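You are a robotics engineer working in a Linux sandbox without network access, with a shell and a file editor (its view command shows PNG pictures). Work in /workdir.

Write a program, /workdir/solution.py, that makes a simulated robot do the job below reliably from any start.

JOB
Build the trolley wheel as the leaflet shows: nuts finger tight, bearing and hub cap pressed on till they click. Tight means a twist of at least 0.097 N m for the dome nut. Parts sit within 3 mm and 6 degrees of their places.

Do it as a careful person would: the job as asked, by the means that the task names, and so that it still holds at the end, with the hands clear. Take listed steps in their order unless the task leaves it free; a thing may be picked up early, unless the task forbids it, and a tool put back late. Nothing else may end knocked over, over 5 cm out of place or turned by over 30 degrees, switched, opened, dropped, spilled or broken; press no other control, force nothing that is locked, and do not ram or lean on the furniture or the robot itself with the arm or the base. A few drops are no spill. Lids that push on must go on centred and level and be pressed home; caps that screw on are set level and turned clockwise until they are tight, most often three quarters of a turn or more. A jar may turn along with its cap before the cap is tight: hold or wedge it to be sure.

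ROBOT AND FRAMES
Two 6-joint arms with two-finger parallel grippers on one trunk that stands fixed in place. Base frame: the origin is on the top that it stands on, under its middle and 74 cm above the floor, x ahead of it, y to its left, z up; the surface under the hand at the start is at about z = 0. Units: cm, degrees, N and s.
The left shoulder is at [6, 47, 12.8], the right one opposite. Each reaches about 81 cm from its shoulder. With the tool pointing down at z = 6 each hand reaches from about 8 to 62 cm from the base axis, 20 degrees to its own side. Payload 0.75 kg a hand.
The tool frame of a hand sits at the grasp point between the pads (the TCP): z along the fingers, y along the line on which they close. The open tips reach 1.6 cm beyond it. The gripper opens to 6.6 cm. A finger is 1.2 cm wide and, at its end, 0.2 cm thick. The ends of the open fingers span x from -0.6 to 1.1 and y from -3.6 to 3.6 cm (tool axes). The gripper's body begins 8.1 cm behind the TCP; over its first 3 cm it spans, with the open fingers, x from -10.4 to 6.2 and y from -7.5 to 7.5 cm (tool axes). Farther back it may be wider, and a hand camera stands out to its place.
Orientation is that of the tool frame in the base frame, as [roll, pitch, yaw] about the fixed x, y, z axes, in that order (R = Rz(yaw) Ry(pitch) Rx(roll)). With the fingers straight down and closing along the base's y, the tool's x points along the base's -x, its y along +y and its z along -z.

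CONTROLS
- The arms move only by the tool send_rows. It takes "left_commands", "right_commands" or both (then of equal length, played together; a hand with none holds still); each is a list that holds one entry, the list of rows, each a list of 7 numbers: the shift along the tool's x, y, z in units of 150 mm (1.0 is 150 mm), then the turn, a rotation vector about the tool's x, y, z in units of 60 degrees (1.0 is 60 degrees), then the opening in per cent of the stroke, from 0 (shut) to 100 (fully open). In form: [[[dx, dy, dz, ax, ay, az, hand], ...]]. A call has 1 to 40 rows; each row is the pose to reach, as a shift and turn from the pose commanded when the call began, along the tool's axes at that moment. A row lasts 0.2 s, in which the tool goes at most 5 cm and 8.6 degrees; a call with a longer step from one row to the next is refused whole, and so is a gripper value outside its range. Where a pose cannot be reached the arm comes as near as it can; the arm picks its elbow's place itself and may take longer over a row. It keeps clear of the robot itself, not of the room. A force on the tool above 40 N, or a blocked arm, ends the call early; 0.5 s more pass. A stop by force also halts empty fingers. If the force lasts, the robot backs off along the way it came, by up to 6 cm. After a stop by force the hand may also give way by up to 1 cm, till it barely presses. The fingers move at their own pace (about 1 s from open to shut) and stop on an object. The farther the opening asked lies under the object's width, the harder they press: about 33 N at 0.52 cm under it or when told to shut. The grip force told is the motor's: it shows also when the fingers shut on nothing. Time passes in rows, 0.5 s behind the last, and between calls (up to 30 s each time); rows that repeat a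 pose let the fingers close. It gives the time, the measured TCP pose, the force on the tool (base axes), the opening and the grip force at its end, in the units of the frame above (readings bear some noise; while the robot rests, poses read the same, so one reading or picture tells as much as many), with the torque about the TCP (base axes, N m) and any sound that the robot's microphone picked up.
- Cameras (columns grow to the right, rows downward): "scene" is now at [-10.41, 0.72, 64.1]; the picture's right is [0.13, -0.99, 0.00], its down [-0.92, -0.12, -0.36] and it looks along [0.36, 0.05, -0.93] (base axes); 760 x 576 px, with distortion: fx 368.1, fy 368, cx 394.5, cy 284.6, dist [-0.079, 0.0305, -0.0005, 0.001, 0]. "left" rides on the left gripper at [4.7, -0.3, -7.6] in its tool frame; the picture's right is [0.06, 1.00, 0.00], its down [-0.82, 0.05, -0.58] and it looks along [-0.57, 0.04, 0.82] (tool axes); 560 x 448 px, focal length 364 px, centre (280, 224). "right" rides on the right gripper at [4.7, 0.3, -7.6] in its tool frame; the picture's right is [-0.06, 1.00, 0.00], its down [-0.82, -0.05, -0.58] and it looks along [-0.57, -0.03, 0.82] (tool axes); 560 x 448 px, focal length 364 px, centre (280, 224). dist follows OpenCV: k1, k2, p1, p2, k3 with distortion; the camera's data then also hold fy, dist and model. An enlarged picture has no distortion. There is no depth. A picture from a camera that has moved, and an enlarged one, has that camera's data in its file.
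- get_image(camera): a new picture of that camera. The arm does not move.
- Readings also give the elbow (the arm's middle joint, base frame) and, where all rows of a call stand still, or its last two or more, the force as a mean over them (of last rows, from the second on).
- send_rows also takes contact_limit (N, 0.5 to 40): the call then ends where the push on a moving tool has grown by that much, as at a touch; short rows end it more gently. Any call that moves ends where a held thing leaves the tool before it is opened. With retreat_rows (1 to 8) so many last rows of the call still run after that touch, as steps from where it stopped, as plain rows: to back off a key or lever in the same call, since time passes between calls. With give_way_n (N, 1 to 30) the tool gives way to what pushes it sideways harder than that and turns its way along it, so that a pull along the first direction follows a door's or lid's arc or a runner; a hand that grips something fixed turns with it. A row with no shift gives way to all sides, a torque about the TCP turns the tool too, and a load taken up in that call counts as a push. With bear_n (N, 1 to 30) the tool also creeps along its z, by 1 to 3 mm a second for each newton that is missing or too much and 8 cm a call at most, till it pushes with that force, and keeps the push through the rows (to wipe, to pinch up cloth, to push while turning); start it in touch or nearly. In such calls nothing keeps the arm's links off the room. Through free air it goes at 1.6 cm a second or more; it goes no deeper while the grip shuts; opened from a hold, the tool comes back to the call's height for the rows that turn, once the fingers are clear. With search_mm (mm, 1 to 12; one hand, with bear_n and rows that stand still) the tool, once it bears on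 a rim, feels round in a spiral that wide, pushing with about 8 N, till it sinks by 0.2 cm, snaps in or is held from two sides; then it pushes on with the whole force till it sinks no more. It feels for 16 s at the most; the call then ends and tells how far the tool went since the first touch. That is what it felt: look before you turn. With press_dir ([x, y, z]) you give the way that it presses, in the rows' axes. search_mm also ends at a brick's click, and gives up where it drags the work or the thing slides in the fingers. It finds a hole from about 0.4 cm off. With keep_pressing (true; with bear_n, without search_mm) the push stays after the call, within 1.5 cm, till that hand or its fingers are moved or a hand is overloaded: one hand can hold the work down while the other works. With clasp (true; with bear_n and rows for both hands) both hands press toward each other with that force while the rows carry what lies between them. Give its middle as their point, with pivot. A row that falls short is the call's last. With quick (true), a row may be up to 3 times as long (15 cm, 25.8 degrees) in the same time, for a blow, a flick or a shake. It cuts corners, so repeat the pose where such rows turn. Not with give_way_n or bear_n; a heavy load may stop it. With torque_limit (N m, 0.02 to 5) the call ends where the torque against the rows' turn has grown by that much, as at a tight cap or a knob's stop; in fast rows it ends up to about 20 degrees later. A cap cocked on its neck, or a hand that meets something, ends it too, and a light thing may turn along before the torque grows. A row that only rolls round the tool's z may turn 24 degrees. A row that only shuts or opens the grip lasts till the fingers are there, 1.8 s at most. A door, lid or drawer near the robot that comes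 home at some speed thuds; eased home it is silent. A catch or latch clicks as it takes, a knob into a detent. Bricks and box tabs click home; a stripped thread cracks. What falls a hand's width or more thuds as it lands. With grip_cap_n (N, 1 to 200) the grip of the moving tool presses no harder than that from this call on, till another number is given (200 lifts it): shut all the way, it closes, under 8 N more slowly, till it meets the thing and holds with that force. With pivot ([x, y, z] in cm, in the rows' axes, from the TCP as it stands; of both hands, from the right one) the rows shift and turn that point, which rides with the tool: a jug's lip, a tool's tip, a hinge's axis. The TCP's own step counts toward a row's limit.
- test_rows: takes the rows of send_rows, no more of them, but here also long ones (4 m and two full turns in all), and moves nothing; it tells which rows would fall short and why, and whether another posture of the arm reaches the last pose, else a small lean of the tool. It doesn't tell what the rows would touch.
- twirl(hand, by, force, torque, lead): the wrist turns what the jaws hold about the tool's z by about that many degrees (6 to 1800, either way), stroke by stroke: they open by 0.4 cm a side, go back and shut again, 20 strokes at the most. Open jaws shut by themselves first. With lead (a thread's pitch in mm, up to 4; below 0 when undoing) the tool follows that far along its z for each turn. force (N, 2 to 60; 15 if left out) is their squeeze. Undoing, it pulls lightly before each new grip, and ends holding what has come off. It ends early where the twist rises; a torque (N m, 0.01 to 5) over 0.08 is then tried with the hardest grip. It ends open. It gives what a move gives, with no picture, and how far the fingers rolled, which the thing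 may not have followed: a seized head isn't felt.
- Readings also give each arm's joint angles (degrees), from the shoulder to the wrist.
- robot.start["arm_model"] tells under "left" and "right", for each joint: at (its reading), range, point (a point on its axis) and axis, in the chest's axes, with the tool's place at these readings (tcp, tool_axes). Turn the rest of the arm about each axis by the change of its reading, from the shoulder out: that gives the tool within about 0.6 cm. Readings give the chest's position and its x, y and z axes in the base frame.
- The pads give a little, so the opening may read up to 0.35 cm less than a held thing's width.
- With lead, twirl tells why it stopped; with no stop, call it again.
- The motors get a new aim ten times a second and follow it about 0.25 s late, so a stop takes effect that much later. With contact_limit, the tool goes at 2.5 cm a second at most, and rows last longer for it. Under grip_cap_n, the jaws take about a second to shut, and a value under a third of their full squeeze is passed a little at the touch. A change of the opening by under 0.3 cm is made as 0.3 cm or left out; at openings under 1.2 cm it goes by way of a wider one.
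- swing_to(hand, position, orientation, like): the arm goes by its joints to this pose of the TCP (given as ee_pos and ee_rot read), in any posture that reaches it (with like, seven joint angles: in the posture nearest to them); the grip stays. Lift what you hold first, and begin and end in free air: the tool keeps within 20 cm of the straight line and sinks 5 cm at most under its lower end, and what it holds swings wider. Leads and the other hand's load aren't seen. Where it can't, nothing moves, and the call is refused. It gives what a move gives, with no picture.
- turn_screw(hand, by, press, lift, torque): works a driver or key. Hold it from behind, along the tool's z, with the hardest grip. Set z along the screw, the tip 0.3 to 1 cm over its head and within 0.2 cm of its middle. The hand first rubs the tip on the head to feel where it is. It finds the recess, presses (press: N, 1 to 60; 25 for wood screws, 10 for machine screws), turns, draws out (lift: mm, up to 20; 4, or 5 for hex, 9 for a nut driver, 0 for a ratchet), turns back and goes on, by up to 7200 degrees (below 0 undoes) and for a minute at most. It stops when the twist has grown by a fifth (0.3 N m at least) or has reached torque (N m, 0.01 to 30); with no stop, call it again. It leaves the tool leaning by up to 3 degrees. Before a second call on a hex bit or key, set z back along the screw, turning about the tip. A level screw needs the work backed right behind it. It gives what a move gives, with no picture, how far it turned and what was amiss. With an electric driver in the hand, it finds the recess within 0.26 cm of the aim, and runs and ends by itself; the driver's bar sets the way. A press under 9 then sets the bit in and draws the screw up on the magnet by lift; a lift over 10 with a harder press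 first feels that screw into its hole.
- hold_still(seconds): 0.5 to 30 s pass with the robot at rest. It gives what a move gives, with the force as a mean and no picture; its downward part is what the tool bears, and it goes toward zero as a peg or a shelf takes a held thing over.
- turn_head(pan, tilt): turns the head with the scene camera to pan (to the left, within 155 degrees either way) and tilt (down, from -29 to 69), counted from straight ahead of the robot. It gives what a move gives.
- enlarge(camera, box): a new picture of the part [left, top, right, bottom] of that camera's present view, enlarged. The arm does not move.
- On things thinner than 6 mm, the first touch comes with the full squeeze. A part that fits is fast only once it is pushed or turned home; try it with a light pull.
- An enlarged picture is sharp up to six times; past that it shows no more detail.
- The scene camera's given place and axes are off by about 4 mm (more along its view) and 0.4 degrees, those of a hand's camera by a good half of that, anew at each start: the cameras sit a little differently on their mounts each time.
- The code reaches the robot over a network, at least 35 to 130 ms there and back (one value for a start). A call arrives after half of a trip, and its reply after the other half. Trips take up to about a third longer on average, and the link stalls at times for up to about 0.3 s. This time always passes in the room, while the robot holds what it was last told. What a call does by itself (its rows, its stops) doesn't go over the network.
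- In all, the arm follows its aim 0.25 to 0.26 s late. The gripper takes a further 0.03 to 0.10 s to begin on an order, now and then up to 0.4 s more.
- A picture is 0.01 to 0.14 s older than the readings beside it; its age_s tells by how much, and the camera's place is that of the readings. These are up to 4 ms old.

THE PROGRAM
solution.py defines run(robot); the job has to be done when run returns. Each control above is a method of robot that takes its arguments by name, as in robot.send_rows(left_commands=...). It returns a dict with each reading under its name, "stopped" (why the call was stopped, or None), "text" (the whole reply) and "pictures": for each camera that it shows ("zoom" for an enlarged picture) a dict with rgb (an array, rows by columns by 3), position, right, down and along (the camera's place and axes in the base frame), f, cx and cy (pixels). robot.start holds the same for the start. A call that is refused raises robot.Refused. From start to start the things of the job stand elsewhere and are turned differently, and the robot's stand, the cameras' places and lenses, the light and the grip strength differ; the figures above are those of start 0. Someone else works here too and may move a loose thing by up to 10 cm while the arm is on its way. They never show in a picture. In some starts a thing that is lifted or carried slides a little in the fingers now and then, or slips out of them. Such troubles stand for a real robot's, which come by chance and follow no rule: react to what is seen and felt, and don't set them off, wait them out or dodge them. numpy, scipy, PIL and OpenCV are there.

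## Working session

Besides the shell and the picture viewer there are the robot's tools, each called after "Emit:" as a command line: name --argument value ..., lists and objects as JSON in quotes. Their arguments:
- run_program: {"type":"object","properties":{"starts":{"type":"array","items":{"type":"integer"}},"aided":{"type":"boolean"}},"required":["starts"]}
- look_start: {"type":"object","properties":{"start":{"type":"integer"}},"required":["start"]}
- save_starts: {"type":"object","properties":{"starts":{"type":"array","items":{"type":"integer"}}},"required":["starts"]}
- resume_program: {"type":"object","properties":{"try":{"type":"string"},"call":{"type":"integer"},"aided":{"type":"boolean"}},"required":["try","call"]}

Start 0 reads:
clock: 0.0
left_ee_pos: [39.67, 47.04, 27.87]
left_ee_rot: [-179.9, -0.6, 179.9]
left_force: [-0.9, 0.2, 0.3]
left_wrist_torque: [0.01, 0.06, -0.02]
left_width: 6.6
left_grip_force: 0.0
left_joint angles: [-0.1, -3.3, 0.0, 84.2, 0.1, 99.7, -0.2]
left_elbow: [10.2, 47.0, 43.09]
right_ee_pos: [36.22, -42.86, 28.22]
right_ee_rot: [-179.7, -0.6, 180.0]
right_force: [0.2, 0.4, 1.0]
right_wrist_torque: [0.02, -0.01, 0.02]
right_width: 6.6
right_grip_force: 0.1
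right_joint angles: [7.9, -9.1, 0.0, 89.9, -0.2, 99.9, 7.8]
right_elbow: [7.11, -46.8, 43.41]
chest position: [0.0, -0.01, 12.79]
chest axes: [[1.0, -0.0002, 0.0], [0.0002, 1.0, 0.0], [0.0, 0.0, 1.0]]
head pan, tilt: [7.3, 68.8]
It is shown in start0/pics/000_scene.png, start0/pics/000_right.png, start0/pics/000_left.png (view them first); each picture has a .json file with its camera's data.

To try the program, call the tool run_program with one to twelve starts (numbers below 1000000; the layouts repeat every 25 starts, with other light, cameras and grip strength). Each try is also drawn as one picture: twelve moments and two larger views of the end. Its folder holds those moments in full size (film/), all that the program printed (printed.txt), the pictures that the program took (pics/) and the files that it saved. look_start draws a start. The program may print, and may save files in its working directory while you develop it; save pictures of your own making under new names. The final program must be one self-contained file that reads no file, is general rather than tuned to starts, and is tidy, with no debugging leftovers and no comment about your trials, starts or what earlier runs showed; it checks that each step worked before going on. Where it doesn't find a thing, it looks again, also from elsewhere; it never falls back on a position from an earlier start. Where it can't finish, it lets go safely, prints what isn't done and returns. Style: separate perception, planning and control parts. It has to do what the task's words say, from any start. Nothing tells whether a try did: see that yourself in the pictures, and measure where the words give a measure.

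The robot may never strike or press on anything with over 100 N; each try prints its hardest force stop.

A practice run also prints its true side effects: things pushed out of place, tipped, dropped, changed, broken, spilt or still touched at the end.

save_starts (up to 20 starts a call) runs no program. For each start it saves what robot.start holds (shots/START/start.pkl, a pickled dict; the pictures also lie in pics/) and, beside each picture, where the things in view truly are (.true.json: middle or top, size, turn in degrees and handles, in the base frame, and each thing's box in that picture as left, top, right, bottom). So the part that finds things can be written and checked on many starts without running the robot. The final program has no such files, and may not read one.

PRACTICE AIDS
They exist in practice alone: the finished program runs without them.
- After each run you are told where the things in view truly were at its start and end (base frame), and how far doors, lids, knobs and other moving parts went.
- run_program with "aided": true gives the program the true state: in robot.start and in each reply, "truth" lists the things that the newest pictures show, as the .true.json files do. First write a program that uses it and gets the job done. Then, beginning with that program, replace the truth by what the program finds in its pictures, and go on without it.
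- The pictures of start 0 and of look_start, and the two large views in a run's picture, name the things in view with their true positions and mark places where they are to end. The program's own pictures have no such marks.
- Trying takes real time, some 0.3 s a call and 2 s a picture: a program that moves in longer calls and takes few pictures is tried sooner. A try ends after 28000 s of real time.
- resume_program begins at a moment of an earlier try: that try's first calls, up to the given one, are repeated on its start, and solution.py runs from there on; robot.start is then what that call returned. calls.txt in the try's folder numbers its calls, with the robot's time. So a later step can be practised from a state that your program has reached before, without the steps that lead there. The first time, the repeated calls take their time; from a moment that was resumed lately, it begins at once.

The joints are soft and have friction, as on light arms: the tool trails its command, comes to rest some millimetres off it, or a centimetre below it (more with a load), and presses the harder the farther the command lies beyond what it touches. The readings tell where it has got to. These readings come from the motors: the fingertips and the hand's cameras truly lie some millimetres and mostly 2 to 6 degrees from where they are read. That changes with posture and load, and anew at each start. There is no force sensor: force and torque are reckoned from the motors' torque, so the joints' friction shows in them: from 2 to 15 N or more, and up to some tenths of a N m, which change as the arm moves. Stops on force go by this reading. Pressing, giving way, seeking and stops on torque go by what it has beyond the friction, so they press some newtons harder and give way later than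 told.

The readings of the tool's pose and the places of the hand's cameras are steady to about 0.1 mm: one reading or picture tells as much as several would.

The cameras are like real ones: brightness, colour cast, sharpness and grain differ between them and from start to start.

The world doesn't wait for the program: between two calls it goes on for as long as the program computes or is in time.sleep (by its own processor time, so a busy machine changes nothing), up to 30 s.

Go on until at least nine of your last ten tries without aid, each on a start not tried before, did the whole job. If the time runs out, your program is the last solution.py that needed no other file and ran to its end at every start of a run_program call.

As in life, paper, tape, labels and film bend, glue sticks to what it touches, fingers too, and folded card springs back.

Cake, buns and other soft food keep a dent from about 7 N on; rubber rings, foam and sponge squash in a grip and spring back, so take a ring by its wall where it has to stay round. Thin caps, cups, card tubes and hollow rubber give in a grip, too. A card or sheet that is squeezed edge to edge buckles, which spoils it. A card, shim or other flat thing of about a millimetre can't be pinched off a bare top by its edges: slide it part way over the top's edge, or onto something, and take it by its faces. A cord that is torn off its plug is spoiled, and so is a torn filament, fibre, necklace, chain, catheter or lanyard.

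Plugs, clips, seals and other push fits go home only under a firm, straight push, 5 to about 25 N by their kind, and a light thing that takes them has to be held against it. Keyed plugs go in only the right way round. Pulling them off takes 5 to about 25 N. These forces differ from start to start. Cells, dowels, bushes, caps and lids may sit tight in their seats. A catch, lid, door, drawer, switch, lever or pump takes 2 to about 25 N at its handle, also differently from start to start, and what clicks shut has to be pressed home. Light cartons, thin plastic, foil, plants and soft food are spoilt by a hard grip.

```bash
cd /workdir; ls -laR . | head -50; cat start0/pics/*.json; nproc; free -g; python3 -V
```

```text
.:
total 16
drwxr-xr-x  4 agent agent 4096 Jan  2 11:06 .
drwxr-xr-x 22 root  root  4096 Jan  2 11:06 ..
drwxr-xr-x  2 agent agent 4096 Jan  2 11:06 pics
drwxr-xr-x  3 agent agent 4096 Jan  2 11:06 start0

./pics:
total 8
drwxr-xr-x 2 agent agent 4096 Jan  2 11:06 .
drwxr-xr-x 4 agent agent 4096 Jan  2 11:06 ..

./start0:
total 12
drwxr-xr-x 3 agent agent 4096 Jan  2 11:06 .
drwxr-xr-x 4 agent agent 4096 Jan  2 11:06 ..
drwxr-xr-x 2 agent agent 4096 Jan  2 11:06 pics

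./start0/pics:
total 1012
drwxr-xr-x 2 agent agent   4096 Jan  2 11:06 .
drwxr-xr-x 3 agent agent   4096 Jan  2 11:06 ..
-rw-r--r-- 1 agent agent    193 Jan  1  1970 000_left.json
-rw-r--r-- 1 agent agent 231328 Jan  1  1970 000_left.png
-rw-r--r-- 1 agent agent    196 Jan  1  1970 000_right.json
-rw-r--r-- 1 agent agent 236496 Jan  1  1970 000_right.png
-rw-r--r-- 1 agent agent    270 Jan  1  1970 000_scene.json
-rw-r--r-- 1 agent agent 544437 Jan  1  1970 000_scene.png
{"position": [34.9, 46.68, 35.42], "right": [-0.0578, 0.9984, 0.0012], "down": [0.8226, 0.047, 0.5667], "along": [0.5657, 0.0338, -0.8239], "f": 363.5, "cx": 280.0, "cy": 224.0, "age_s": 0.043}{"position": [31.61, -42.59, 35.83], "right": [0.0606, 0.9981, -0.0033], "down": [0.8225, -0.048, 0.5669], "along": [0.5656, -0.037, -0.8238], "f": 363.5, "cx": 280.0, "cy": 224.0, "age_s": 0.035}{"position": [-10.41, 0.72, 64.1], "right": [0.1272, -0.9919, 0.0], "down": [-0.9245, -0.1185, -0.3624], "along": [0.3594, 0.0461, -0.932], "f": 368.1, "cx": 394.5, "cy": 284.6, "fy": 368.0, "dist": [-0.079, 0.0305, -0.0005, 0.001, 0], "model": "radial", "age_s": 0.036}2
               total        used        free      shared  buff/cache   available
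Mem:               3           0           3           0           0           3
Swap:              0           0           0
Python 3.13.15
```

View /workdir/start0/pics/000_scene.png

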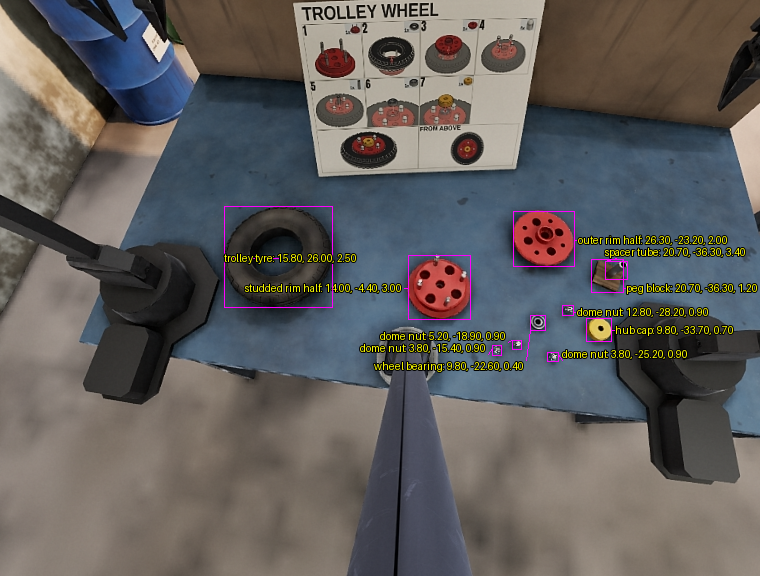

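View /workdir/start0/pics/000_right.png

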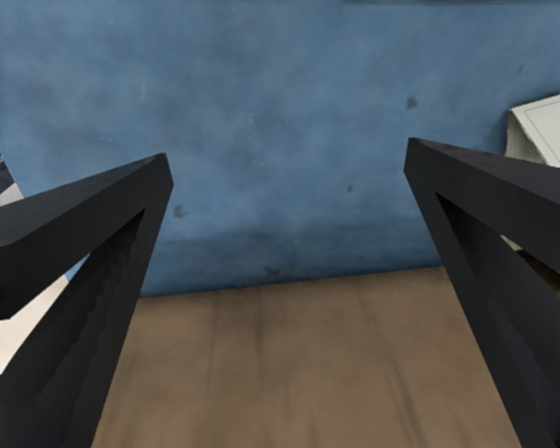

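View /workdir/start0/pics/000_left.png

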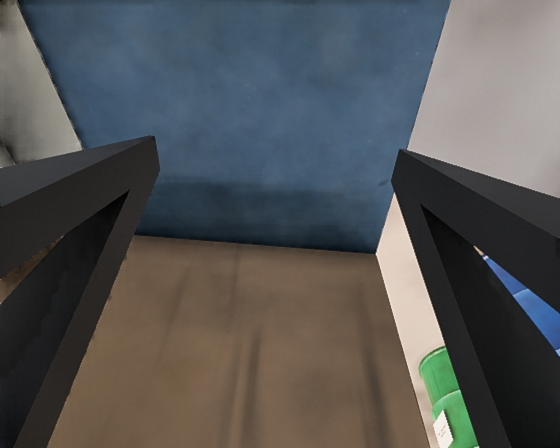

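Emit:
save_starts --starts '[0,1,2,3,4,5,6,7,8,9,10,11]'

```text
shots/0: start.pkl, pics/000_scene.true.json, pics/000_right.true.json, pics/000_left.true.json
shots/1: start.pkl, pics/000_scene.true.json, pics/000_right.true.json, pics/000_left.true.json
shots/2: start.pkl, pics/000_scene.true.json, pics/000_right.true.json, pics/000_left.true.json
shots/3: start.pkl, pics/000_scene.true.json, pics/000_right.true.json, pics/000_left.true.json
shots/4: start.pkl, pics/000_scene.true.json, pics/000_right.true.json, pics/000_left.true.json
shots/5: start.pkl, pics/000_scene.true.json, pics/000_right.true.json, pics/000_left.true.json
shots/6: start.pkl, pics/000_scene.true.json, pics/000_right.true.json, pics/000_left.true.json
shots/7: start.pkl, pics/000_scene.true.json, pics/000_right.true.json, pics/000_left.true.json
shots/8: start.pkl, pics/000_scene.true.json, pics/000_right.true.json, pics/000_left.true.json
shots/9: start.pkl, pics/000_scene.true.json, pics/000_right.true.json, pics/000_left.true.json
shots/10: start.pkl, pics/000_scene.true.json, pics/000_right.true.json, pics/000_left.true.json
shots/11: start.pkl, pics/000_scene.true.json, pics/000_right.true.json, pics/000_left.true.json
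```

```bash
cd /workdir; cat > solution.py <<'EOF'
import pickle
def run(robot):
    s=robot.start
    print({k:(v if k!='pictures' else list(v)) for k,v in s.items()})
    print([m for m in dir(robot) if not m.startswith('_')])
    for box in ([280,0,560,190],[295,15,420,110],[410,15,545,110],[300,70,425,175],[410,70,535,175],[395,235,490,330],[500,195,590,280],[575,240,645,305],[480,295,620,375],[215,195,345,315]):
        r=robot.enlarge(camera='scene',box=box)
        print(r['text'])
        print({k:(v.shape if k=='rgb' else v) for k,v in r['pictures']['zoom'].items()})
EOF
```

```text
(no output)
```

Emit:
run_program --starts '[0]' --aided true

```text
start 0: the program ran to its end; ended at 1 s after 10 calls; force stops 0; side effects: none; picture: runs/002_start0/film.png
truly, at the start (base frame, cm): studded rim half middle [14.0, -4.4, 3.0], turned -72.0 degrees; trolley tyre middle [15.8, 26.0, 2.5], turned -75.0 degrees; outer rim half middle [26.3, -23.2, 2.0], turned -21.0 degrees; spacer tube middle [20.7, -36.3, 3.4], turned -108.0 degrees; dome nut middle [5.2, -18.9, 0.9], turned -51.0 degrees; dome nut middle [3.8, -15.4, 0.9], turned -106.0 degrees; dome nut middle [3.8, -25.2, 0.9], turned -83.0 degrees; dome nut middle [12.8, -28.2, 0.9], turned -91.0 degrees; wheel bearing middle [9.8, -22.6, 0.4], turned -104.0 degrees; hub cap middle [9.8, -33.7, 0.7], turned -110.0 degrees; peg block middle [20.7, -36.3, 1.2], turned -108.0 degrees
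truly, at the end (base frame, cm): studded rim half middle [14.0, -4.4, 3.0], turned -72.0 degrees; trolley tyre middle [15.8, 26.0, 2.5], turned -75.0 degrees; outer rim half middle [26.3, -23.2, 2.0], turned -21.0 degrees; spacer tube middle [20.7, -36.3, 3.4], turned -108.0 degrees; dome nut middle [5.2, -18.9, 0.9], turned -51.0 degrees; dome nut middle [3.8, -15.4, 0.9], turned -106.0 degrees; dome nut middle [3.8, -25.2, 0.9], turned -83.0 degrees; dome nut middle [12.8, -28.2, 0.9], turned -91.0 degrees; wheel bearing middle [9.8, -22.6, 0.4], turned -104.0 degrees; hub cap middle [9.8, -33.7, 0.7], turned -110.0 degrees; peg block middle [20.7, -36.3, 1.2], turned -108.0 degrees
056.4, 'cx': 596.5, 'cy': 1566.4, 'age_s': 0.029, 'rgb': (575, 760, 3)}
5.39 times; it has an f, cx and cy of its own
{'position': array([-10.41,   0.72,  64.1 ]), 'right': array([ 0.1274, -0.9919,  0.    ]), 'down': array([-0.9244, -0.1187, -0.3624]), 'along': array([ 0.3594,  0.0462, -0.932 ]), 'f': 1983.4, 'cx': -84.3, 'cy': 1522.7, 'age_s': 0.019, 'rgb': (575, 760, 3)}
5.21 times; it has an f, cx and cy of its own
{'position': array([-10.41,   0.72,  64.1 ]), 'right': array([ 0.1274, -0.9919,  0.    ]), 'down': array([-0.9244, -0.1187, -0.3624]), 'along': array([ 0.3594,  0.0462, -0.932 ]), 'f': 1916.5, 'cx': 552.6, 'cy': 1149.5, 'age_s': 0.028, 'rgb': (575, 760, 3)}
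5.17 times; it has an f, cx and cy of its own
{'position': array([-10.41,   0.72,  64.1 ]), 'right': array([ 0.1274, -0.9919,  0.    ]), 'down': array([-0.9244, -0.1187, -0.3624]), 'along': array([ 0.3594,  0.0461, -0.932 ]), 'f': 1902.8, 'cx': -34.7, 'cy': 1144.9, 'age_s': 0.028, 'rgb': (575, 760, 3)}
6.01 times; it has an f, cx and cy of its own
{'position': array([-10.41,   0.72,  64.1 ]), 'right': array([ 0.1274, -0.9919,  0.    ]), 'down': array([-0.9244, -0.1187, -0.3624]), 'along': array([ 0.3594,  0.0461, -0.932 ]), 'f': 2214.1, 'cx': 89.3, 'cy': 300.1, 'age_s': 0.041, 'rgb': (575, 760, 3)}
6.60 times; it has an f, cx and cy of its own
{'position': array([-10.41,   0.72,  64.1 ]), 'right': array([ 0.1274, -0.9919,  0.    ]), 'down': array([-0.9244, -0.1187, -0.3624]), 'along': array([ 0.3594,  0.0461, -0.932 ]), 'f': 2429.7, 'cx': -630.1, 'cy': 605.0, 'age_s': 0.017, 'rgb': (575, 760, 3)}
8.57 times; it has an f, cx and cy of its own
{'position': array([-10.41,   0.72,  64.1 ]), 'right': array([ 0.1274, -0.9919,  0.    ]), 'down': array([-0.9244, -0.1187, -0.3624]), 'along': array([ 0.3594,  0.0461, -0.932 ]), 'f': 3156.3, 'cx': -1514.1, 'cy': 393.7, 'age_s': 0.03, 'rgb': (575, 760, 3)}
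5.20 times; it has an f, cx and cy of its own
{'position': array([-10.41,   0.72,  64.1 ]), 'right': array([ 0.1274, -0.9919,  0.    ]), 'down': array([-0.9244, -0.1187, -0.3624]), 'along': array([ 0.3594,  0.0461, -0.932 ]), 'f': 1914.0, 'cx': -446.4, 'cy': 17.9, 'age_s': 0.016, 'rgb': (575, 760, 3)}
4.69 times; it has an f, cx and cy of its own
{'position': array([-10.41,   0.72,  64.1 ]), 'right': array([ 0.1274, -0.9919,  0.    ]), 'down': array([-0.9244, -0.1187, -0.3624]), 'along': array([ 0.3594,  0.0461, -0.932 ]), 'f': 1724.8, 'cx': 926.6, 'cy': 429.0, 'age_s': 0.016, 'rgb': (575, 760, 3)}
```

```bash
cd /workdir; ls -R runs | head -60; head -c 9000 runs/002_start0/printed.txt; cat shots/0/pics/000_scene.true.json
```

```text
runs:
002_start0

runs/002_start0:
calls.txt
film
film.png
pics
printed.txt
solution.py

runs/002_start0/film:
00_0s.png
01_0s.png
02_0s.png
03_0s.png
04_0s.png
05_0s.png
06_1s.png
07_1s.png
08_1s.png
09_1s.png
10_1s.png
11_1s.png

runs/002_start0/pics:
000_left.json
000_left.png
000_right.json
000_right.png
000_scene.json
000_scene.png
001_zoom.json
001_zoom.png
002_zoom.json
002_zoom.png
003_zoom.json
003_zoom.png
004_zoom.json
004_zoom.png
005_zoom.json
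005_zoom.png
006_zoom.json
006_zoom.png
007_zoom.json
007_zoom.png
008_zoom.json
008_zoom.png
009_zoom.json
009_zoom.png
010_zoom.json
010_zoom.png
{'stopped': None, 'text': 'clock: 0.0\nleft_ee_pos: [39.67, 47.04, 27.87]\nleft_ee_rot: [-179.9, -0.6, 179.9]\nleft_force: [-0.9, 0.2, 0.3]\nleft_wrist_torque: [0.01, 0.06, -0.02]\nleft_width: 6.6\nleft_grip_force: 0.0\nleft_joint angles: [-0.1, -3.3, 0.0, 84.2, 0.1, 99.7, -0.2]\nleft_elbow: [10.2, 47.0, 43.09]\nright_ee_pos: [36.22, -42.86, 28.22]\nright_ee_rot: [-179.7, -0.6, 180.0]\nright_force: [0.2, 0.4, 1.0]\nright_wrist_torque: [0.02, -0.01, 0.02]\nright_width: 6.6\nright_grip_force: 0.1\nright_joint angles: [7.9, -9.1, 0.0, 89.9, -0.2, 99.9, 7.8]\nright_elbow: [7.11, -46.8, 43.41]\nchest position: [0.0, -0.01, 12.79]\nchest axes: [[1.0, -0.0002, 0.0], [0.0002, 1.0, 0.0], [0.0, 0.0, 1.0]]\nhead pan, tilt: [7.3, 68.8]', 'clock': 0.0, 'left_ee_pos': [39.67, 47.04, 27.87], 'left_ee_rot': [-179.9, -0.6, 179.9], 'left_force': [-0.9, 0.2, 0.3], 'left_wrist_torque': [0.01, 0.06, -0.02], 'left_width': 6.6, 'left_grip_force': 0.0, 'left_joint angles': [-0.1, -3.3, 0.0, 84.2, 0.1, 99.7, -0.2], 'left_elbow': [10.2, 47.0, 43.09], 'right_ee_pos': [36.22, -42.86, 28.22], 'right_ee_rot': [-179.7, -0.6, 180.0], 'right_force': [0.2, 0.4, 1.0], 'right_wrist_torque': [0.02, -0.01, 0.02], 'right_width': 6.6, 'right_grip_force': 0.1, 'right_joint angles': [7.9, -9.1, 0.0, 89.9, -0.2, 99.9, 7.8], 'right_elbow': [7.11, -46.8, 43.41], 'chest position': [0.0, -0.01, 12.79], 'chest axes': [[1.0, -0.0002, 0.0], [0.0002, 1.0, 0.0], [0.0, 0.0, 1.0]], 'head pan, tilt': [7.3, 68.8], 'truth': [{'name': 'studded rim half', 'centre': [14.0, -4.4, 3.0], 'size': [11.6, 11.6, 6.0], 'yaw': -72.0, 'tilt': 0, 'foot_top_z': [0.0, 6.0]}, {'name': 'trolley tyre',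 'centre': [15.8, 26.0, 2.5], 'size': [20.0, 20.0, 5.0], 'yaw': -75.0, 'tilt': 0, 'foot_top_z': [0.0, 5.0]}, {'name': 'outer rim half', 'centre': [26.3, -23.2, 2.0], 'size': [11.6, 11.6, 4.0], 'yaw': -21.0, 'tilt': 0, 'foot_top_z': [0.0, 4.0]}, {'name': 'spacer tube', 'centre': [20.7, -36.3, 3.4], 'size': [1.4, 1.4, 4.8], 'yaw': -108.0, 'tilt': 0, 'foot_top_z': [1.0, 5.9]}, {'name': 'dome nut', 'centre': [5.2, -18.9, 0.9], 'size': [1.5, 1.3, 1.7], 'yaw': -51.0, 'tilt': 0, 'foot_top_z': [0.0, 1.7]}, {'name': 'dome nut', 'centre': [3.8, -15.4, 0.9], 'size': [1.5, 1.3, 1.7], 'yaw': -106.0, 'tilt': 0, 'foot_top_z': [0.0, 1.7]}, {'name': 'dome nut', 'centre': [3.8, -25.2, 0.9], 'size': [1.5, 1.3, 1.7], 'yaw': -83.0, 'tilt': 0, 'foot_top_z': [0.0, 1.7]}, {'name': 'dome nut', 'centre': [12.8, -28.2, 0.9], 'size': [1.5, 1.3, 1.7], 'yaw': -91.0, 'tilt': 0, 'foot_top_z': [0.0, 1.7]}, {'name': 'wheel bearing', 'centre': [9.8, -22.6, 0.4], 'size': [2.6, 2.6, 0.8], 'yaw': -104.0, 'tilt': 0, 'foot_top_z': [0.0, 0.8]}, {'name': 'hub cap', 'centre': [9.8, -33.7, 0.7], 'size': [4.0, 4.0, 1.4], 'yaw': -110.0, 'tilt': 0, 'foot_top_z': [0.0, 1.4]}, {'name': 'peg block', 'centre': [20.7, -36.3, 1.2], 'size': [5.0, 5.0, 2.4], 'yaw': -108.0, 'tilt': 0, 'foot_top_z': [0.0, 2.4]}], 'pictures': ['scene', 'right', 'left'], 'arm_model': {'left': {'at': [-0.11, -3.26, 0.0, 84.16, 0.08, 99.72, -0.19], 'range': [[-175.0, 175.0], [-104.0, 70.0], [0.0, 0.0], [2.0, 178.0], [-175.0, 175.0], [-105.0, 126.0], [-175.0, 175.0]], 'point': [[6.0, 47.0, -4.8], [6.0, 47.0, 0.0], [6.0, 47.0, 0.0], [10.24, 47.01, 30.29], [29.99, 47.04, 33.46], [39.86, 47.06, 35.04], [39.75, 47.05, 24.57]], 'axis': [[0.0, 0.0, -1.0], [-0.0019, 1.0, 0.0], [0.0, 0.0, 0.0], [-0.0019, 1.0, 0.0], [-0.9874, -0.0018, -0.1583], [-0.0017, 1.0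, -0.0014], [0.0106, 0.0014, 0.9999]], 'slides': [False, False, False, False, False, False, False], 'tcp': [39.65, 47.04, 15.07], 'tool_axes': [[-1.0, 0.0008, 0.0098], [0.0008, 1.0, -0.0014], [-0.0098, -0.0014, -1.0]]}, 'right': {'at': [7.88, -9.12, 0.0, 89.87, -0.17, 99.88, 7.77], 'range': [[-175.0, 175.0], [-104.0, 70.0], [0.0, 0.0], [2.0, 178.0], [-175.0, 175.0], [-105.0, 126.0], [-175.0, 175.0]], 'point': [[6.0, -47.0, -4.8], [6.0, -47.0, 0.0], [6.0, -47.0, 0.0], [7.11, -46.85, 30.57], [26.67, -44.14, 33.78], [36.44, -42.79, 35.39], [36.33, -42.83, 24.92]], 'axis': [[0.0, 0.0, 1.0], [-0.1371, 0.9906, 0.0], [0.0, 0.0, 0.0], [-0.1371, 0.9906, 0.0], [0.9777, 0.1353, 0.1607], [-0.1366, 0.9906, -0.0029], [-0.0105, -0.0044, -0.9999]], 'slides': [False, False, False, False, False, False, False], 'tcp': [36.24, -42.88, 15.42], 'tool_axes': [[-1.0, -0.0006, 0.0097], [-0.0006, 1.0, -0.0044], [-0.0097, -0.0044, -0.9999]]}}}
['Refused', 'start']
2.60 times; it has an f, cx and cy of its own
{'position': array([-10.41,   0.72,  64.1 ]), 'right': array([ 0.1273, -0.9919,  0.    ]), 'down': array([-0.9245, -0.1187, -0.3624]), 'along': array([ 0.3594,  0.0461, -0.932 ]), 'f': 956.1, 'cx': 311.2, 'cy': 797.3, 'age_s': 0.039, 'rgb': (575, 760, 3)}
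5.59 times; it has an f, cx and cy of its own
{'position': array([-10.41,   0.72,  64.1 ]), 'right': array([ 0.1274, -0.9919,  0.    ]), 'down': array([-0.9244, -0.1187, -0.3624]), 'along': array([ 0.3594,  0.0462, -0.932 ]), 'f': 2056.4, 'cx': 596.5, 'cy': 1566.4, 'age_s': 0.029, 'rgb': (575, 760, 3)}
5.39 times; it has an f, cx and cy of its own
{'position': array([-10.41,   0.72,  64.1 ]), 'right': array([ 0.1274, -0.9919,  0.    ]), 'down': array([-0.9244, -0.1187, -0.3624]), 'along': array([ 0.3594,  0.0462, -0.932 ]), 'f': 1983.4, 'cx': -84.3, 'cy': 1522.7, 'age_s': 0.019, 'rgb': (575, 760, 3)}
5.21 times; it has an f, cx and cy of its own
{'position': array([-10.41,   0.72,  64.1 ]), 'right': array([ 0.1274, -0.9919,  0.    ]), 'down': array([-0.9244, -0.1187, -0.3624]), 'along': array([ 0.3594,  0.0462, -0.932 ]), 'f': 1916.5, 'cx': 552.6, 'cy': 1149.5, 'age_s': 0.028, 'rgb': (575, 760, 3)}
5.17 times; it has an f, cx and cy of its own
{'position': array([-10.41,   0.72,  64.1 ]), 'right': array([ 0.1274, -0.9919,  0.    ]), 'down': array([-0.9244, -0.1187, -0.3624]), 'along': array([ 0.3594,  0.0461, -0.932 ]), 'f': 1902.8, 'cx': -34.7, 'cy': 1144.9, 'age_s': 0.028, 'rgb': (575, 760, 3)}
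6.01 times; it has an f, cx and cy of its own
{'position': array([-10.41,   0.72,  64.1 ]), 'right': array([ 0.1274, -0.9919,  0.    ]), 'down': array([-0.9244, -0.1187, -0.3624]), 'along': array([ 0.3594,  0.0461, -0.932 ]), 'f': 2214.1, 'cx': 89.3, 'cy': 300.1, 'age_s': 0.041, 'rgb': (575, 760, 3)}
6.60 times; it has an f, cx and cy of its own
{'position': array([-10.41,   0.72,  64.1 ]), 'right': array([ 0.1274, -0.9919,  0.    ]), 'down': array([-0.9244, -0.1187, -0.3624]), 'along': array([ 0.3594,  0.0461, -0.932 ]), 'f': 2429.7, 'cx': -630.1, 'cy': 605.0, 'age_s': 0.017, 'rgb': (575, 760, 3)}
8.57 times; it has an f, cx and cy of its own
{'position': array([-10.41,   0.72,  64.1 ]), 'right': array([ 0.1274, -0.9919,  0.    ]), 'down': array([-0.9244, -0.1187, -0.3624]), 'along': array([ 0.3594,  0.0461, -0.932 ]), 'f': 3156.3, 'cx': -1514.1, 'cy': 393.7, 'age_s': 0.03, 'rgb': (575, 760, 3)}
5.20 times; it has an f, cx and cy of its own
{'position': array([-10.41,   0.72,  64.1 ]), 'right': array([ 0.1274, -0.9919,  0.    ]), 'down': array([-0.9244, -0.1187, -0.3624]), 'along': array([ 0.3594,  0.0461, -0.932 ]), 'f': 1914.0, 'cx': -446.4, 'cy': 17.9, 'age_s': 0.016, 'rgb': (575, 760, 3)}
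4.69 times; it has an f, cx and cy of its own
{'position': array([-10.41,   0.72,  64.1 ]), 'right': array([ 0.1274, -0.9919,  0.    ]), 'down': array([-0.9244, -0.1187, -0.3624]), 'along': array([ 0.3594,  0.0461, -0.932 ]), 'f': 1724.8, 'cx': 926.6, 'cy': 429.0, 'age_s': 0.016, 'rgb': (575, 760, 3)}
{"time_s": 0.0, "things": [{"name": "studded rim half", "centre": [14.0, -4.4, 3.0], "size": [11.6, 11.6, 6.0], "yaw": -72.0, "tilt": 0, "foot_top_z": [0.0, 6.0], "box": [408, 255, 470, 319]}, {"name": "trolley tyre", "centre": [15.8, 26.0, 2.5], "size": [20.0, 20.0, 5.0], "yaw": -75.0, "tilt": 0, "foot_top_z": [0.0, 5.0], "box": [224, 206, 332, 307]}, {"name": "outer rim half", "centre": [26.3, -23.2, 2.0], "size": [11.6, 11.6, 4.0], "yaw": -21.0, "tilt": 0, "foot_top_z": [0.0, 4.0], "box": [513, 211, 574, 266]}, {"name": "spacer tube", "centre": [20.7, -36.3, 3.4], "size": [1.4, 1.4, 4.8], "yaw": -108.0, "tilt": 0, "foot_top_z": [1.0, 5.9], "box": [605, 261, 627, 279]}, {"name": "dome nut", "centre": [5.2, -18.9, 0.9], "size": [1.5, 1.3, 1.7], "yaw": -51.0, "tilt": 0, "foot_top_z": [0.0, 1.7], "box": [512, 340, 521, 349]}, {"name": "dome nut", "centre": [3.8, -15.4, 0.9], "size": [1.5, 1.3, 1.7], "yaw": -106.0, "tilt": 0, "foot_top_z": [0.0, 1.7], "box": [492, 345, 501, 355]}, {"name": "dome nut", "centre": [3.8, -25.2, 0.9], "size": [1.5, 1.3, 1.7], "yaw": -83.0, "tilt": 0, "foot_top_z": [0.0, 1.7], "box": [547, 352, 558, 361]}, {"name": "dome nut", "centre": [12.8, -28.2, 0.9], "size": [1.5, 1.3, 1.7], "yaw": -91.0, "tilt": 0, "foot_top_z": [0.0, 1.7], "box": [562, 305, 573, 315]}, {"name": "wheel bearing", "centre": [9.8, -22.6, 0.4], "size": [2.6, 2.6, 0.8], "yaw": -104.0, "tilt": 0, "foot_top_z": [0.0, 0.8], "box": [530, 315, 545, 330]}, {"name": "hub cap", "centre":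 [9.8, -33.7, 0.7], "size": [4.0, 4.0, 1.4], "yaw": -110.0, "tilt": 0, "foot_top_z": [0.0, 1.4], "box": [586, 318, 611, 341]}, {"name": "peg block", "centre": [20.7, -36.3, 1.2], "size": [5.0, 5.0, 2.4], "yaw": -108.0, "tilt": 0, "foot_top_z": [0.0, 2.4], "box": [591, 259, 623, 292]}]}
```

View /workdir/runs/002_start0/pics/001_zoom.png

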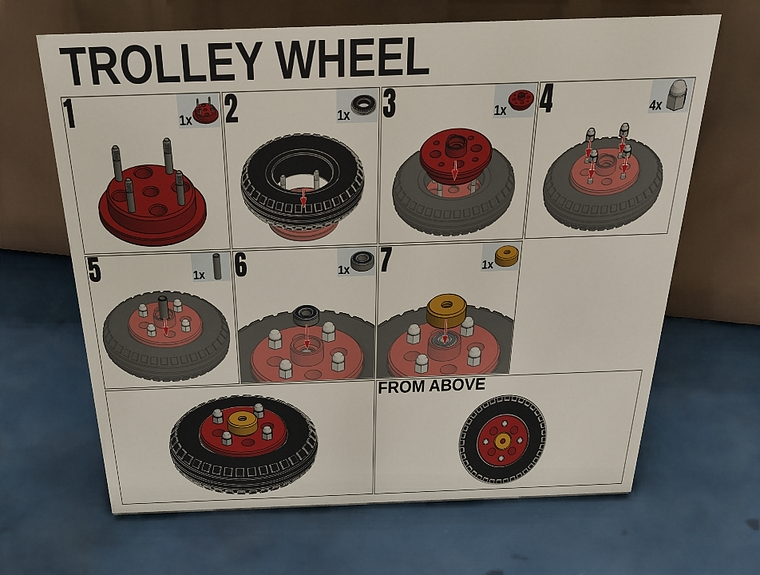

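View /workdir/runs/002_start0/pics/002_zoom.png

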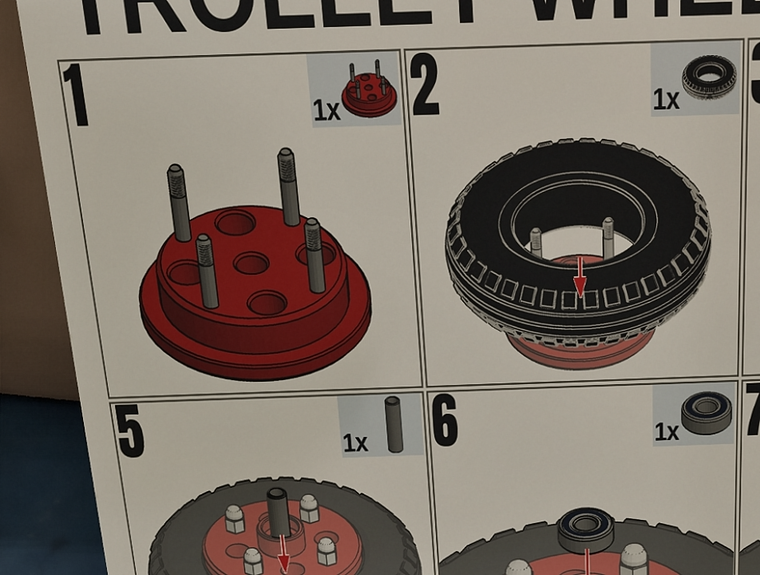

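View /workdir/runs/002_start0/pics/003_zoom.png

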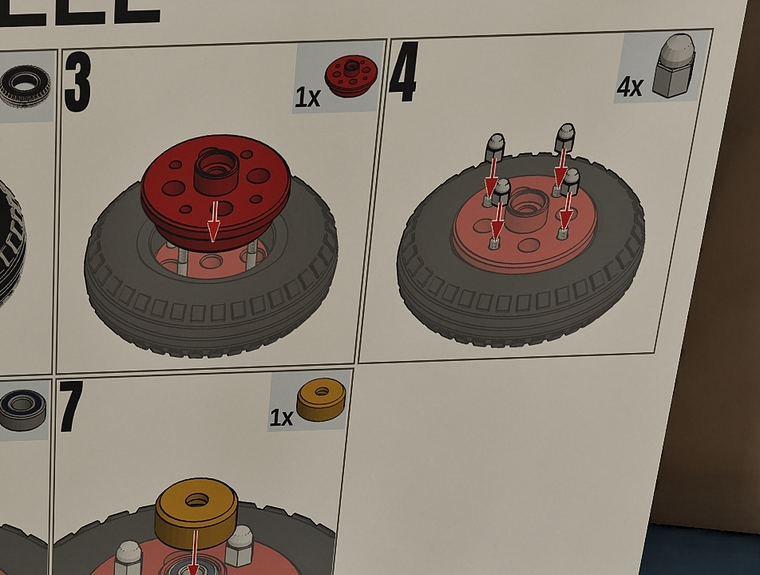

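View /workdir/runs/002_start0/pics/004_zoom.png

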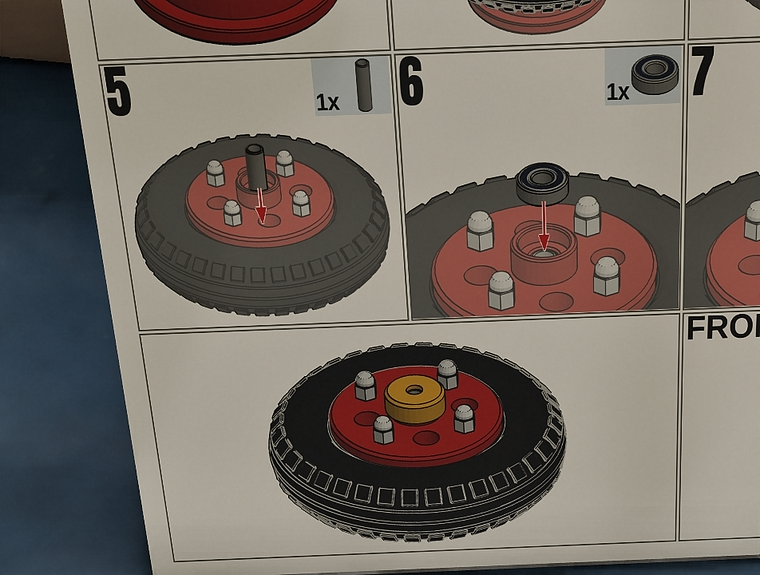

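View /workdir/runs/002_start0/pics/005_zoom.png

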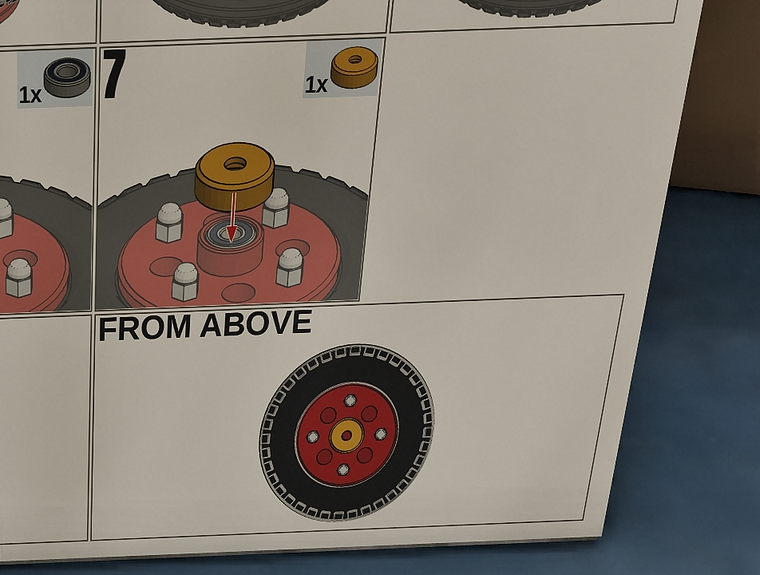

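View /workdir/runs/002_start0/pics/006_zoom.png

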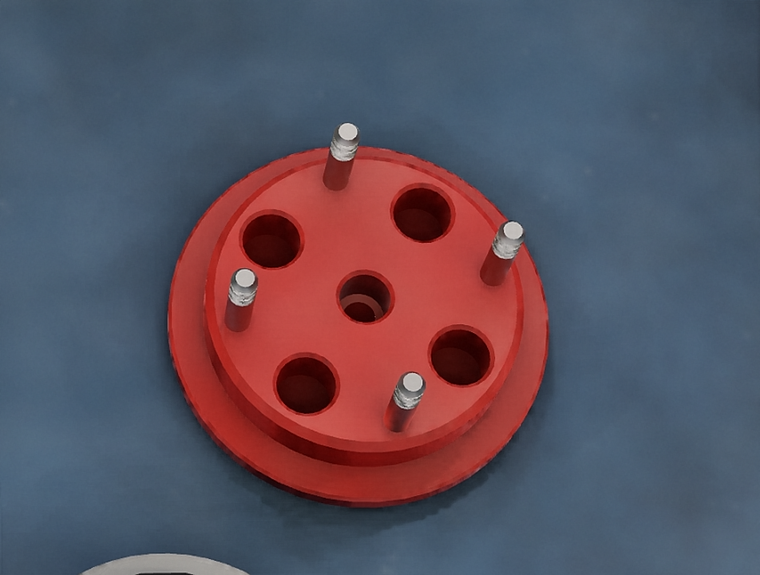

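View /workdir/runs/002_start0/pics/007_zoom.png

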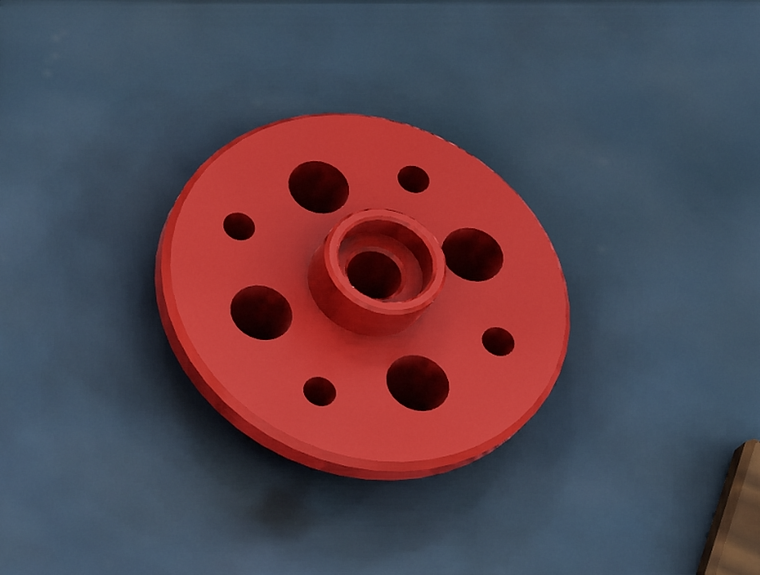

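View /workdir/runs/002_start0/pics/008_zoom.png

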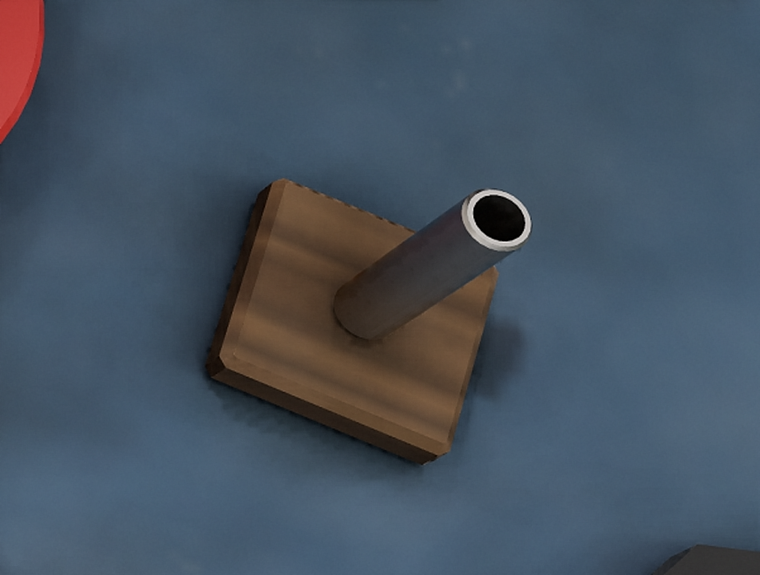

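View /workdir/runs/002_start0/pics/009_zoom.png

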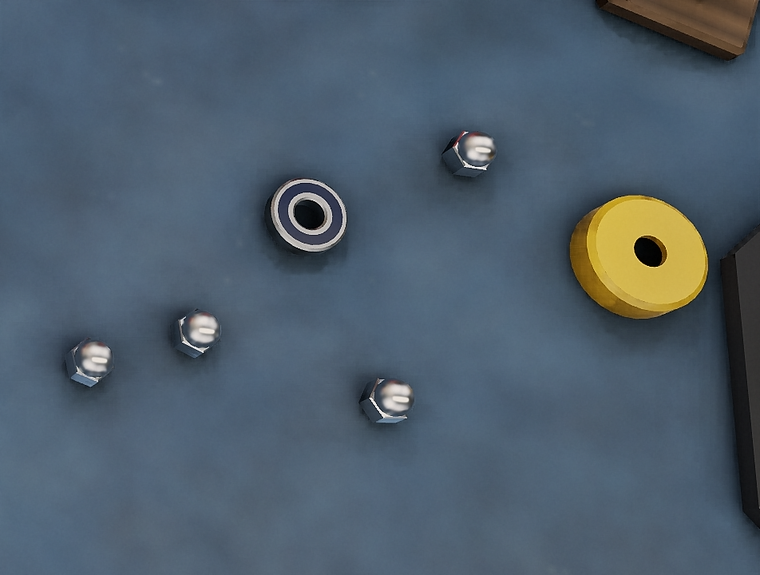

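View /workdir/runs/002_start0/pics/010_zoom.png

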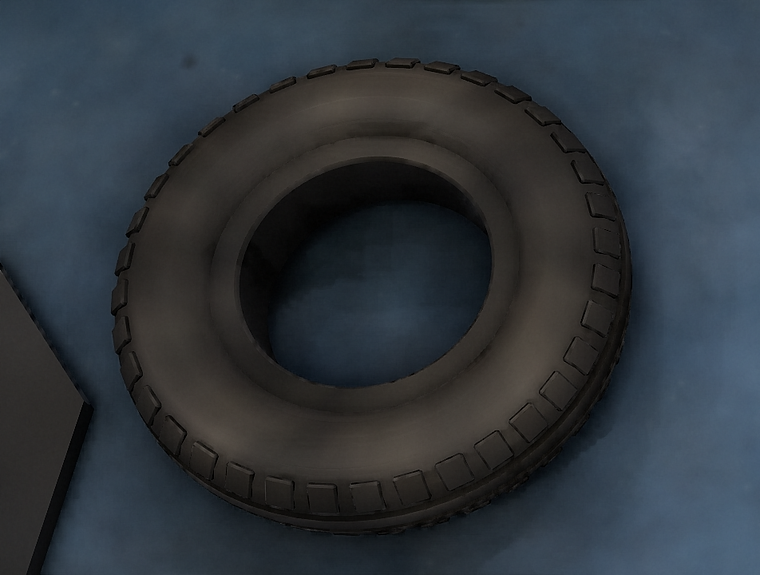

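View /workdir/runs/002_start0/film.png

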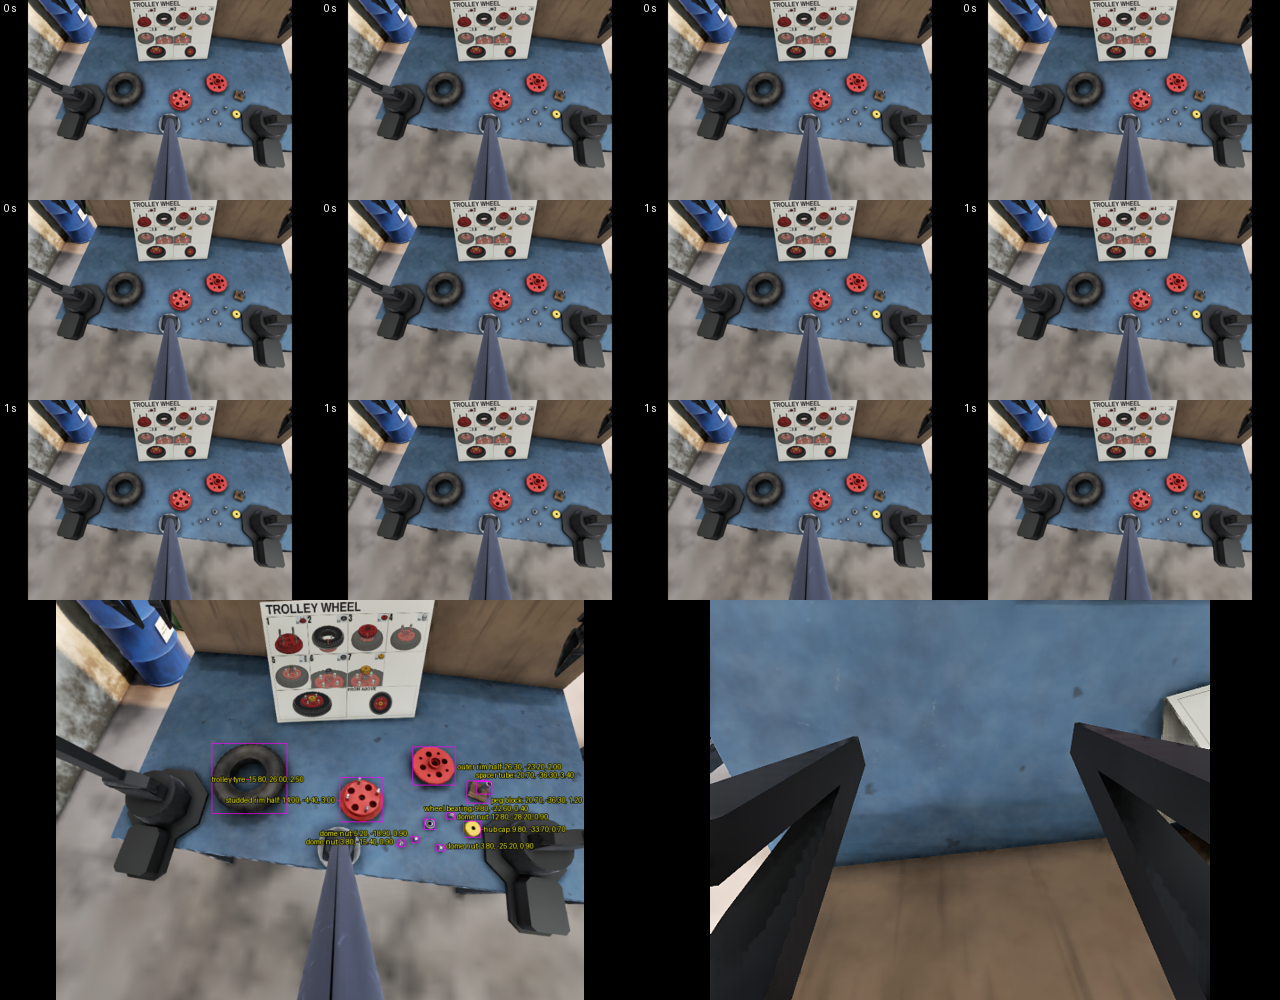

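```bash
cd /workdir; cat > /tmp/m.py <<'EOF'
import pickle,json,numpy as np,cv2
ims=[]
for s in range(12):
    d=pickle.load(open(f'shots/{s}/start.pkl','rb'))
    p=d['pictures']['scene']
    ims.append(cv2.resize(p['rgb'][:,:,::-1],None,fx=0.62,fy=0.62,interpolation=cv2.INTER_AREA))
    t=json.load(open(f'shots/{s}/pics/000_scene.true.json'))['things']
    print(s,d['head pan, tilt'],p['position'],p['rgb'].shape,round(p['f']),d['left_ee_pos'],d['right_ee_pos'], d['arm_model']['left']['point'][0],d['arm_model']['right']['point'][0])
    print('   ',[(x['name'][:6],x['centre'],x['size'] if s else '') if x['name'][:3] in('stu','tro') else (x['name'][:6],x['centre'][:2]) for x in t])
print(d['pictures']['scene'].keys())
h,w=ims[0].shape[:2]
ims=[cv2.resize(i,(w,h)) for i in ims]
cv2.imwrite('/tmp/all.png',np.vstack([np.hstack(ims[i:i+4]) for i in (0,4,8)]))
EOF
python3 /tmp/m.py
```

```text
0 [7.3, 68.8] [-10.41   0.72  64.1 ] (576, 760, 3) 368 [39.67, 47.04, 27.87] [36.22, -42.86, 28.22] [6.0, 47.0, -4.8] [6.0, -47.0, -4.8]
    [('studde', [14.0, -4.4, 3.0], ''), ('trolle', [15.8, 26.0, 2.5], ''), ('outer ', [26.3, -23.2]), ('spacer', [20.7, -36.3]), ('dome n', [5.2, -18.9]), ('dome n', [3.8, -15.4]), ('dome n', [3.8, -25.2]), ('dome n', [12.8, -28.2]), ('wheel ', [9.8, -22.6]), ('hub ca', [9.8, -33.7]), ('peg bl', [20.7, -36.3])]
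1 [-0.6, 68.8] [-1.036e+01 -6.000e-02  6.411e+01] (576, 760, 3) 402 [31.34, 48.65, 34.19] [39.55, -46.95, 20.44] [6.0, 47.0, -4.8] [6.0, -47.0, -4.8]
    [('studde', [14.8, 3.1, 3.0], [11.6, 11.6, 6.0]), ('trolle', [8.6, -23.6, 2.5], [20.0, 20.0, 5.0]), ('outer ', [3.9, 21.3]), ('spacer', [17.8, 37.0]), ('dome n', [27.5, 14.3]), ('dome n', [24.8, 20.5]), ('dome n', [20.8, 24.5]), ('dome n', [31.7, 24.9]), ('wheel ', [16.9, 14.7]), ('hub ca', [23.9, 29.2]), ('peg bl', [17.8, 37.0])]
2 [10.0, 68.8] [-10.45   0.97  64.11] (576, 760, 3) 324 [39.61, 46.93, 27.31] [36.99, -41.79, 27.66] [6.0, 47.0, -4.8] [6.0, -47.0, -4.8]
    [('studde', [19.0, -0.1, 3.0], [11.6, 11.6, 6.0]), ('trolle', [22.9, 27.3, 2.5], [20.0, 20.0, 5.0]), ('outer ', [25.8, -22.7]), ('spacer', [34.9, -36.5]), ('dome n', [6.6, -20.7]), ('dome n', [0.1, -19.3]), ('dome n', [7.4, -15.0]), ('dome n', [2.5, -32.2]), ('wheel ', [2.4, -9.7]), ('hub ca', [13.1, -28.6]), ('peg bl', [34.9, -36.5])]Traceback (most recent call last):
  File "/tmp/m.py", line 8, in <module>
    print(s,d['head pan, tilt'],p['position'],p['rgb'].shape,round(p['f']),d['left_ee_pos'],d['right_ee_pos'], d['arm_model']['left']['point'][0],d['arm_model']['right']['point'][0])
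            ~^^^^^^^^^^^^^^^^^^
KeyError: 'head pan, tilt'
```

View /tmp/all.png

```text
The path /tmp/all.png does not exist. Please provide a valid path.
```

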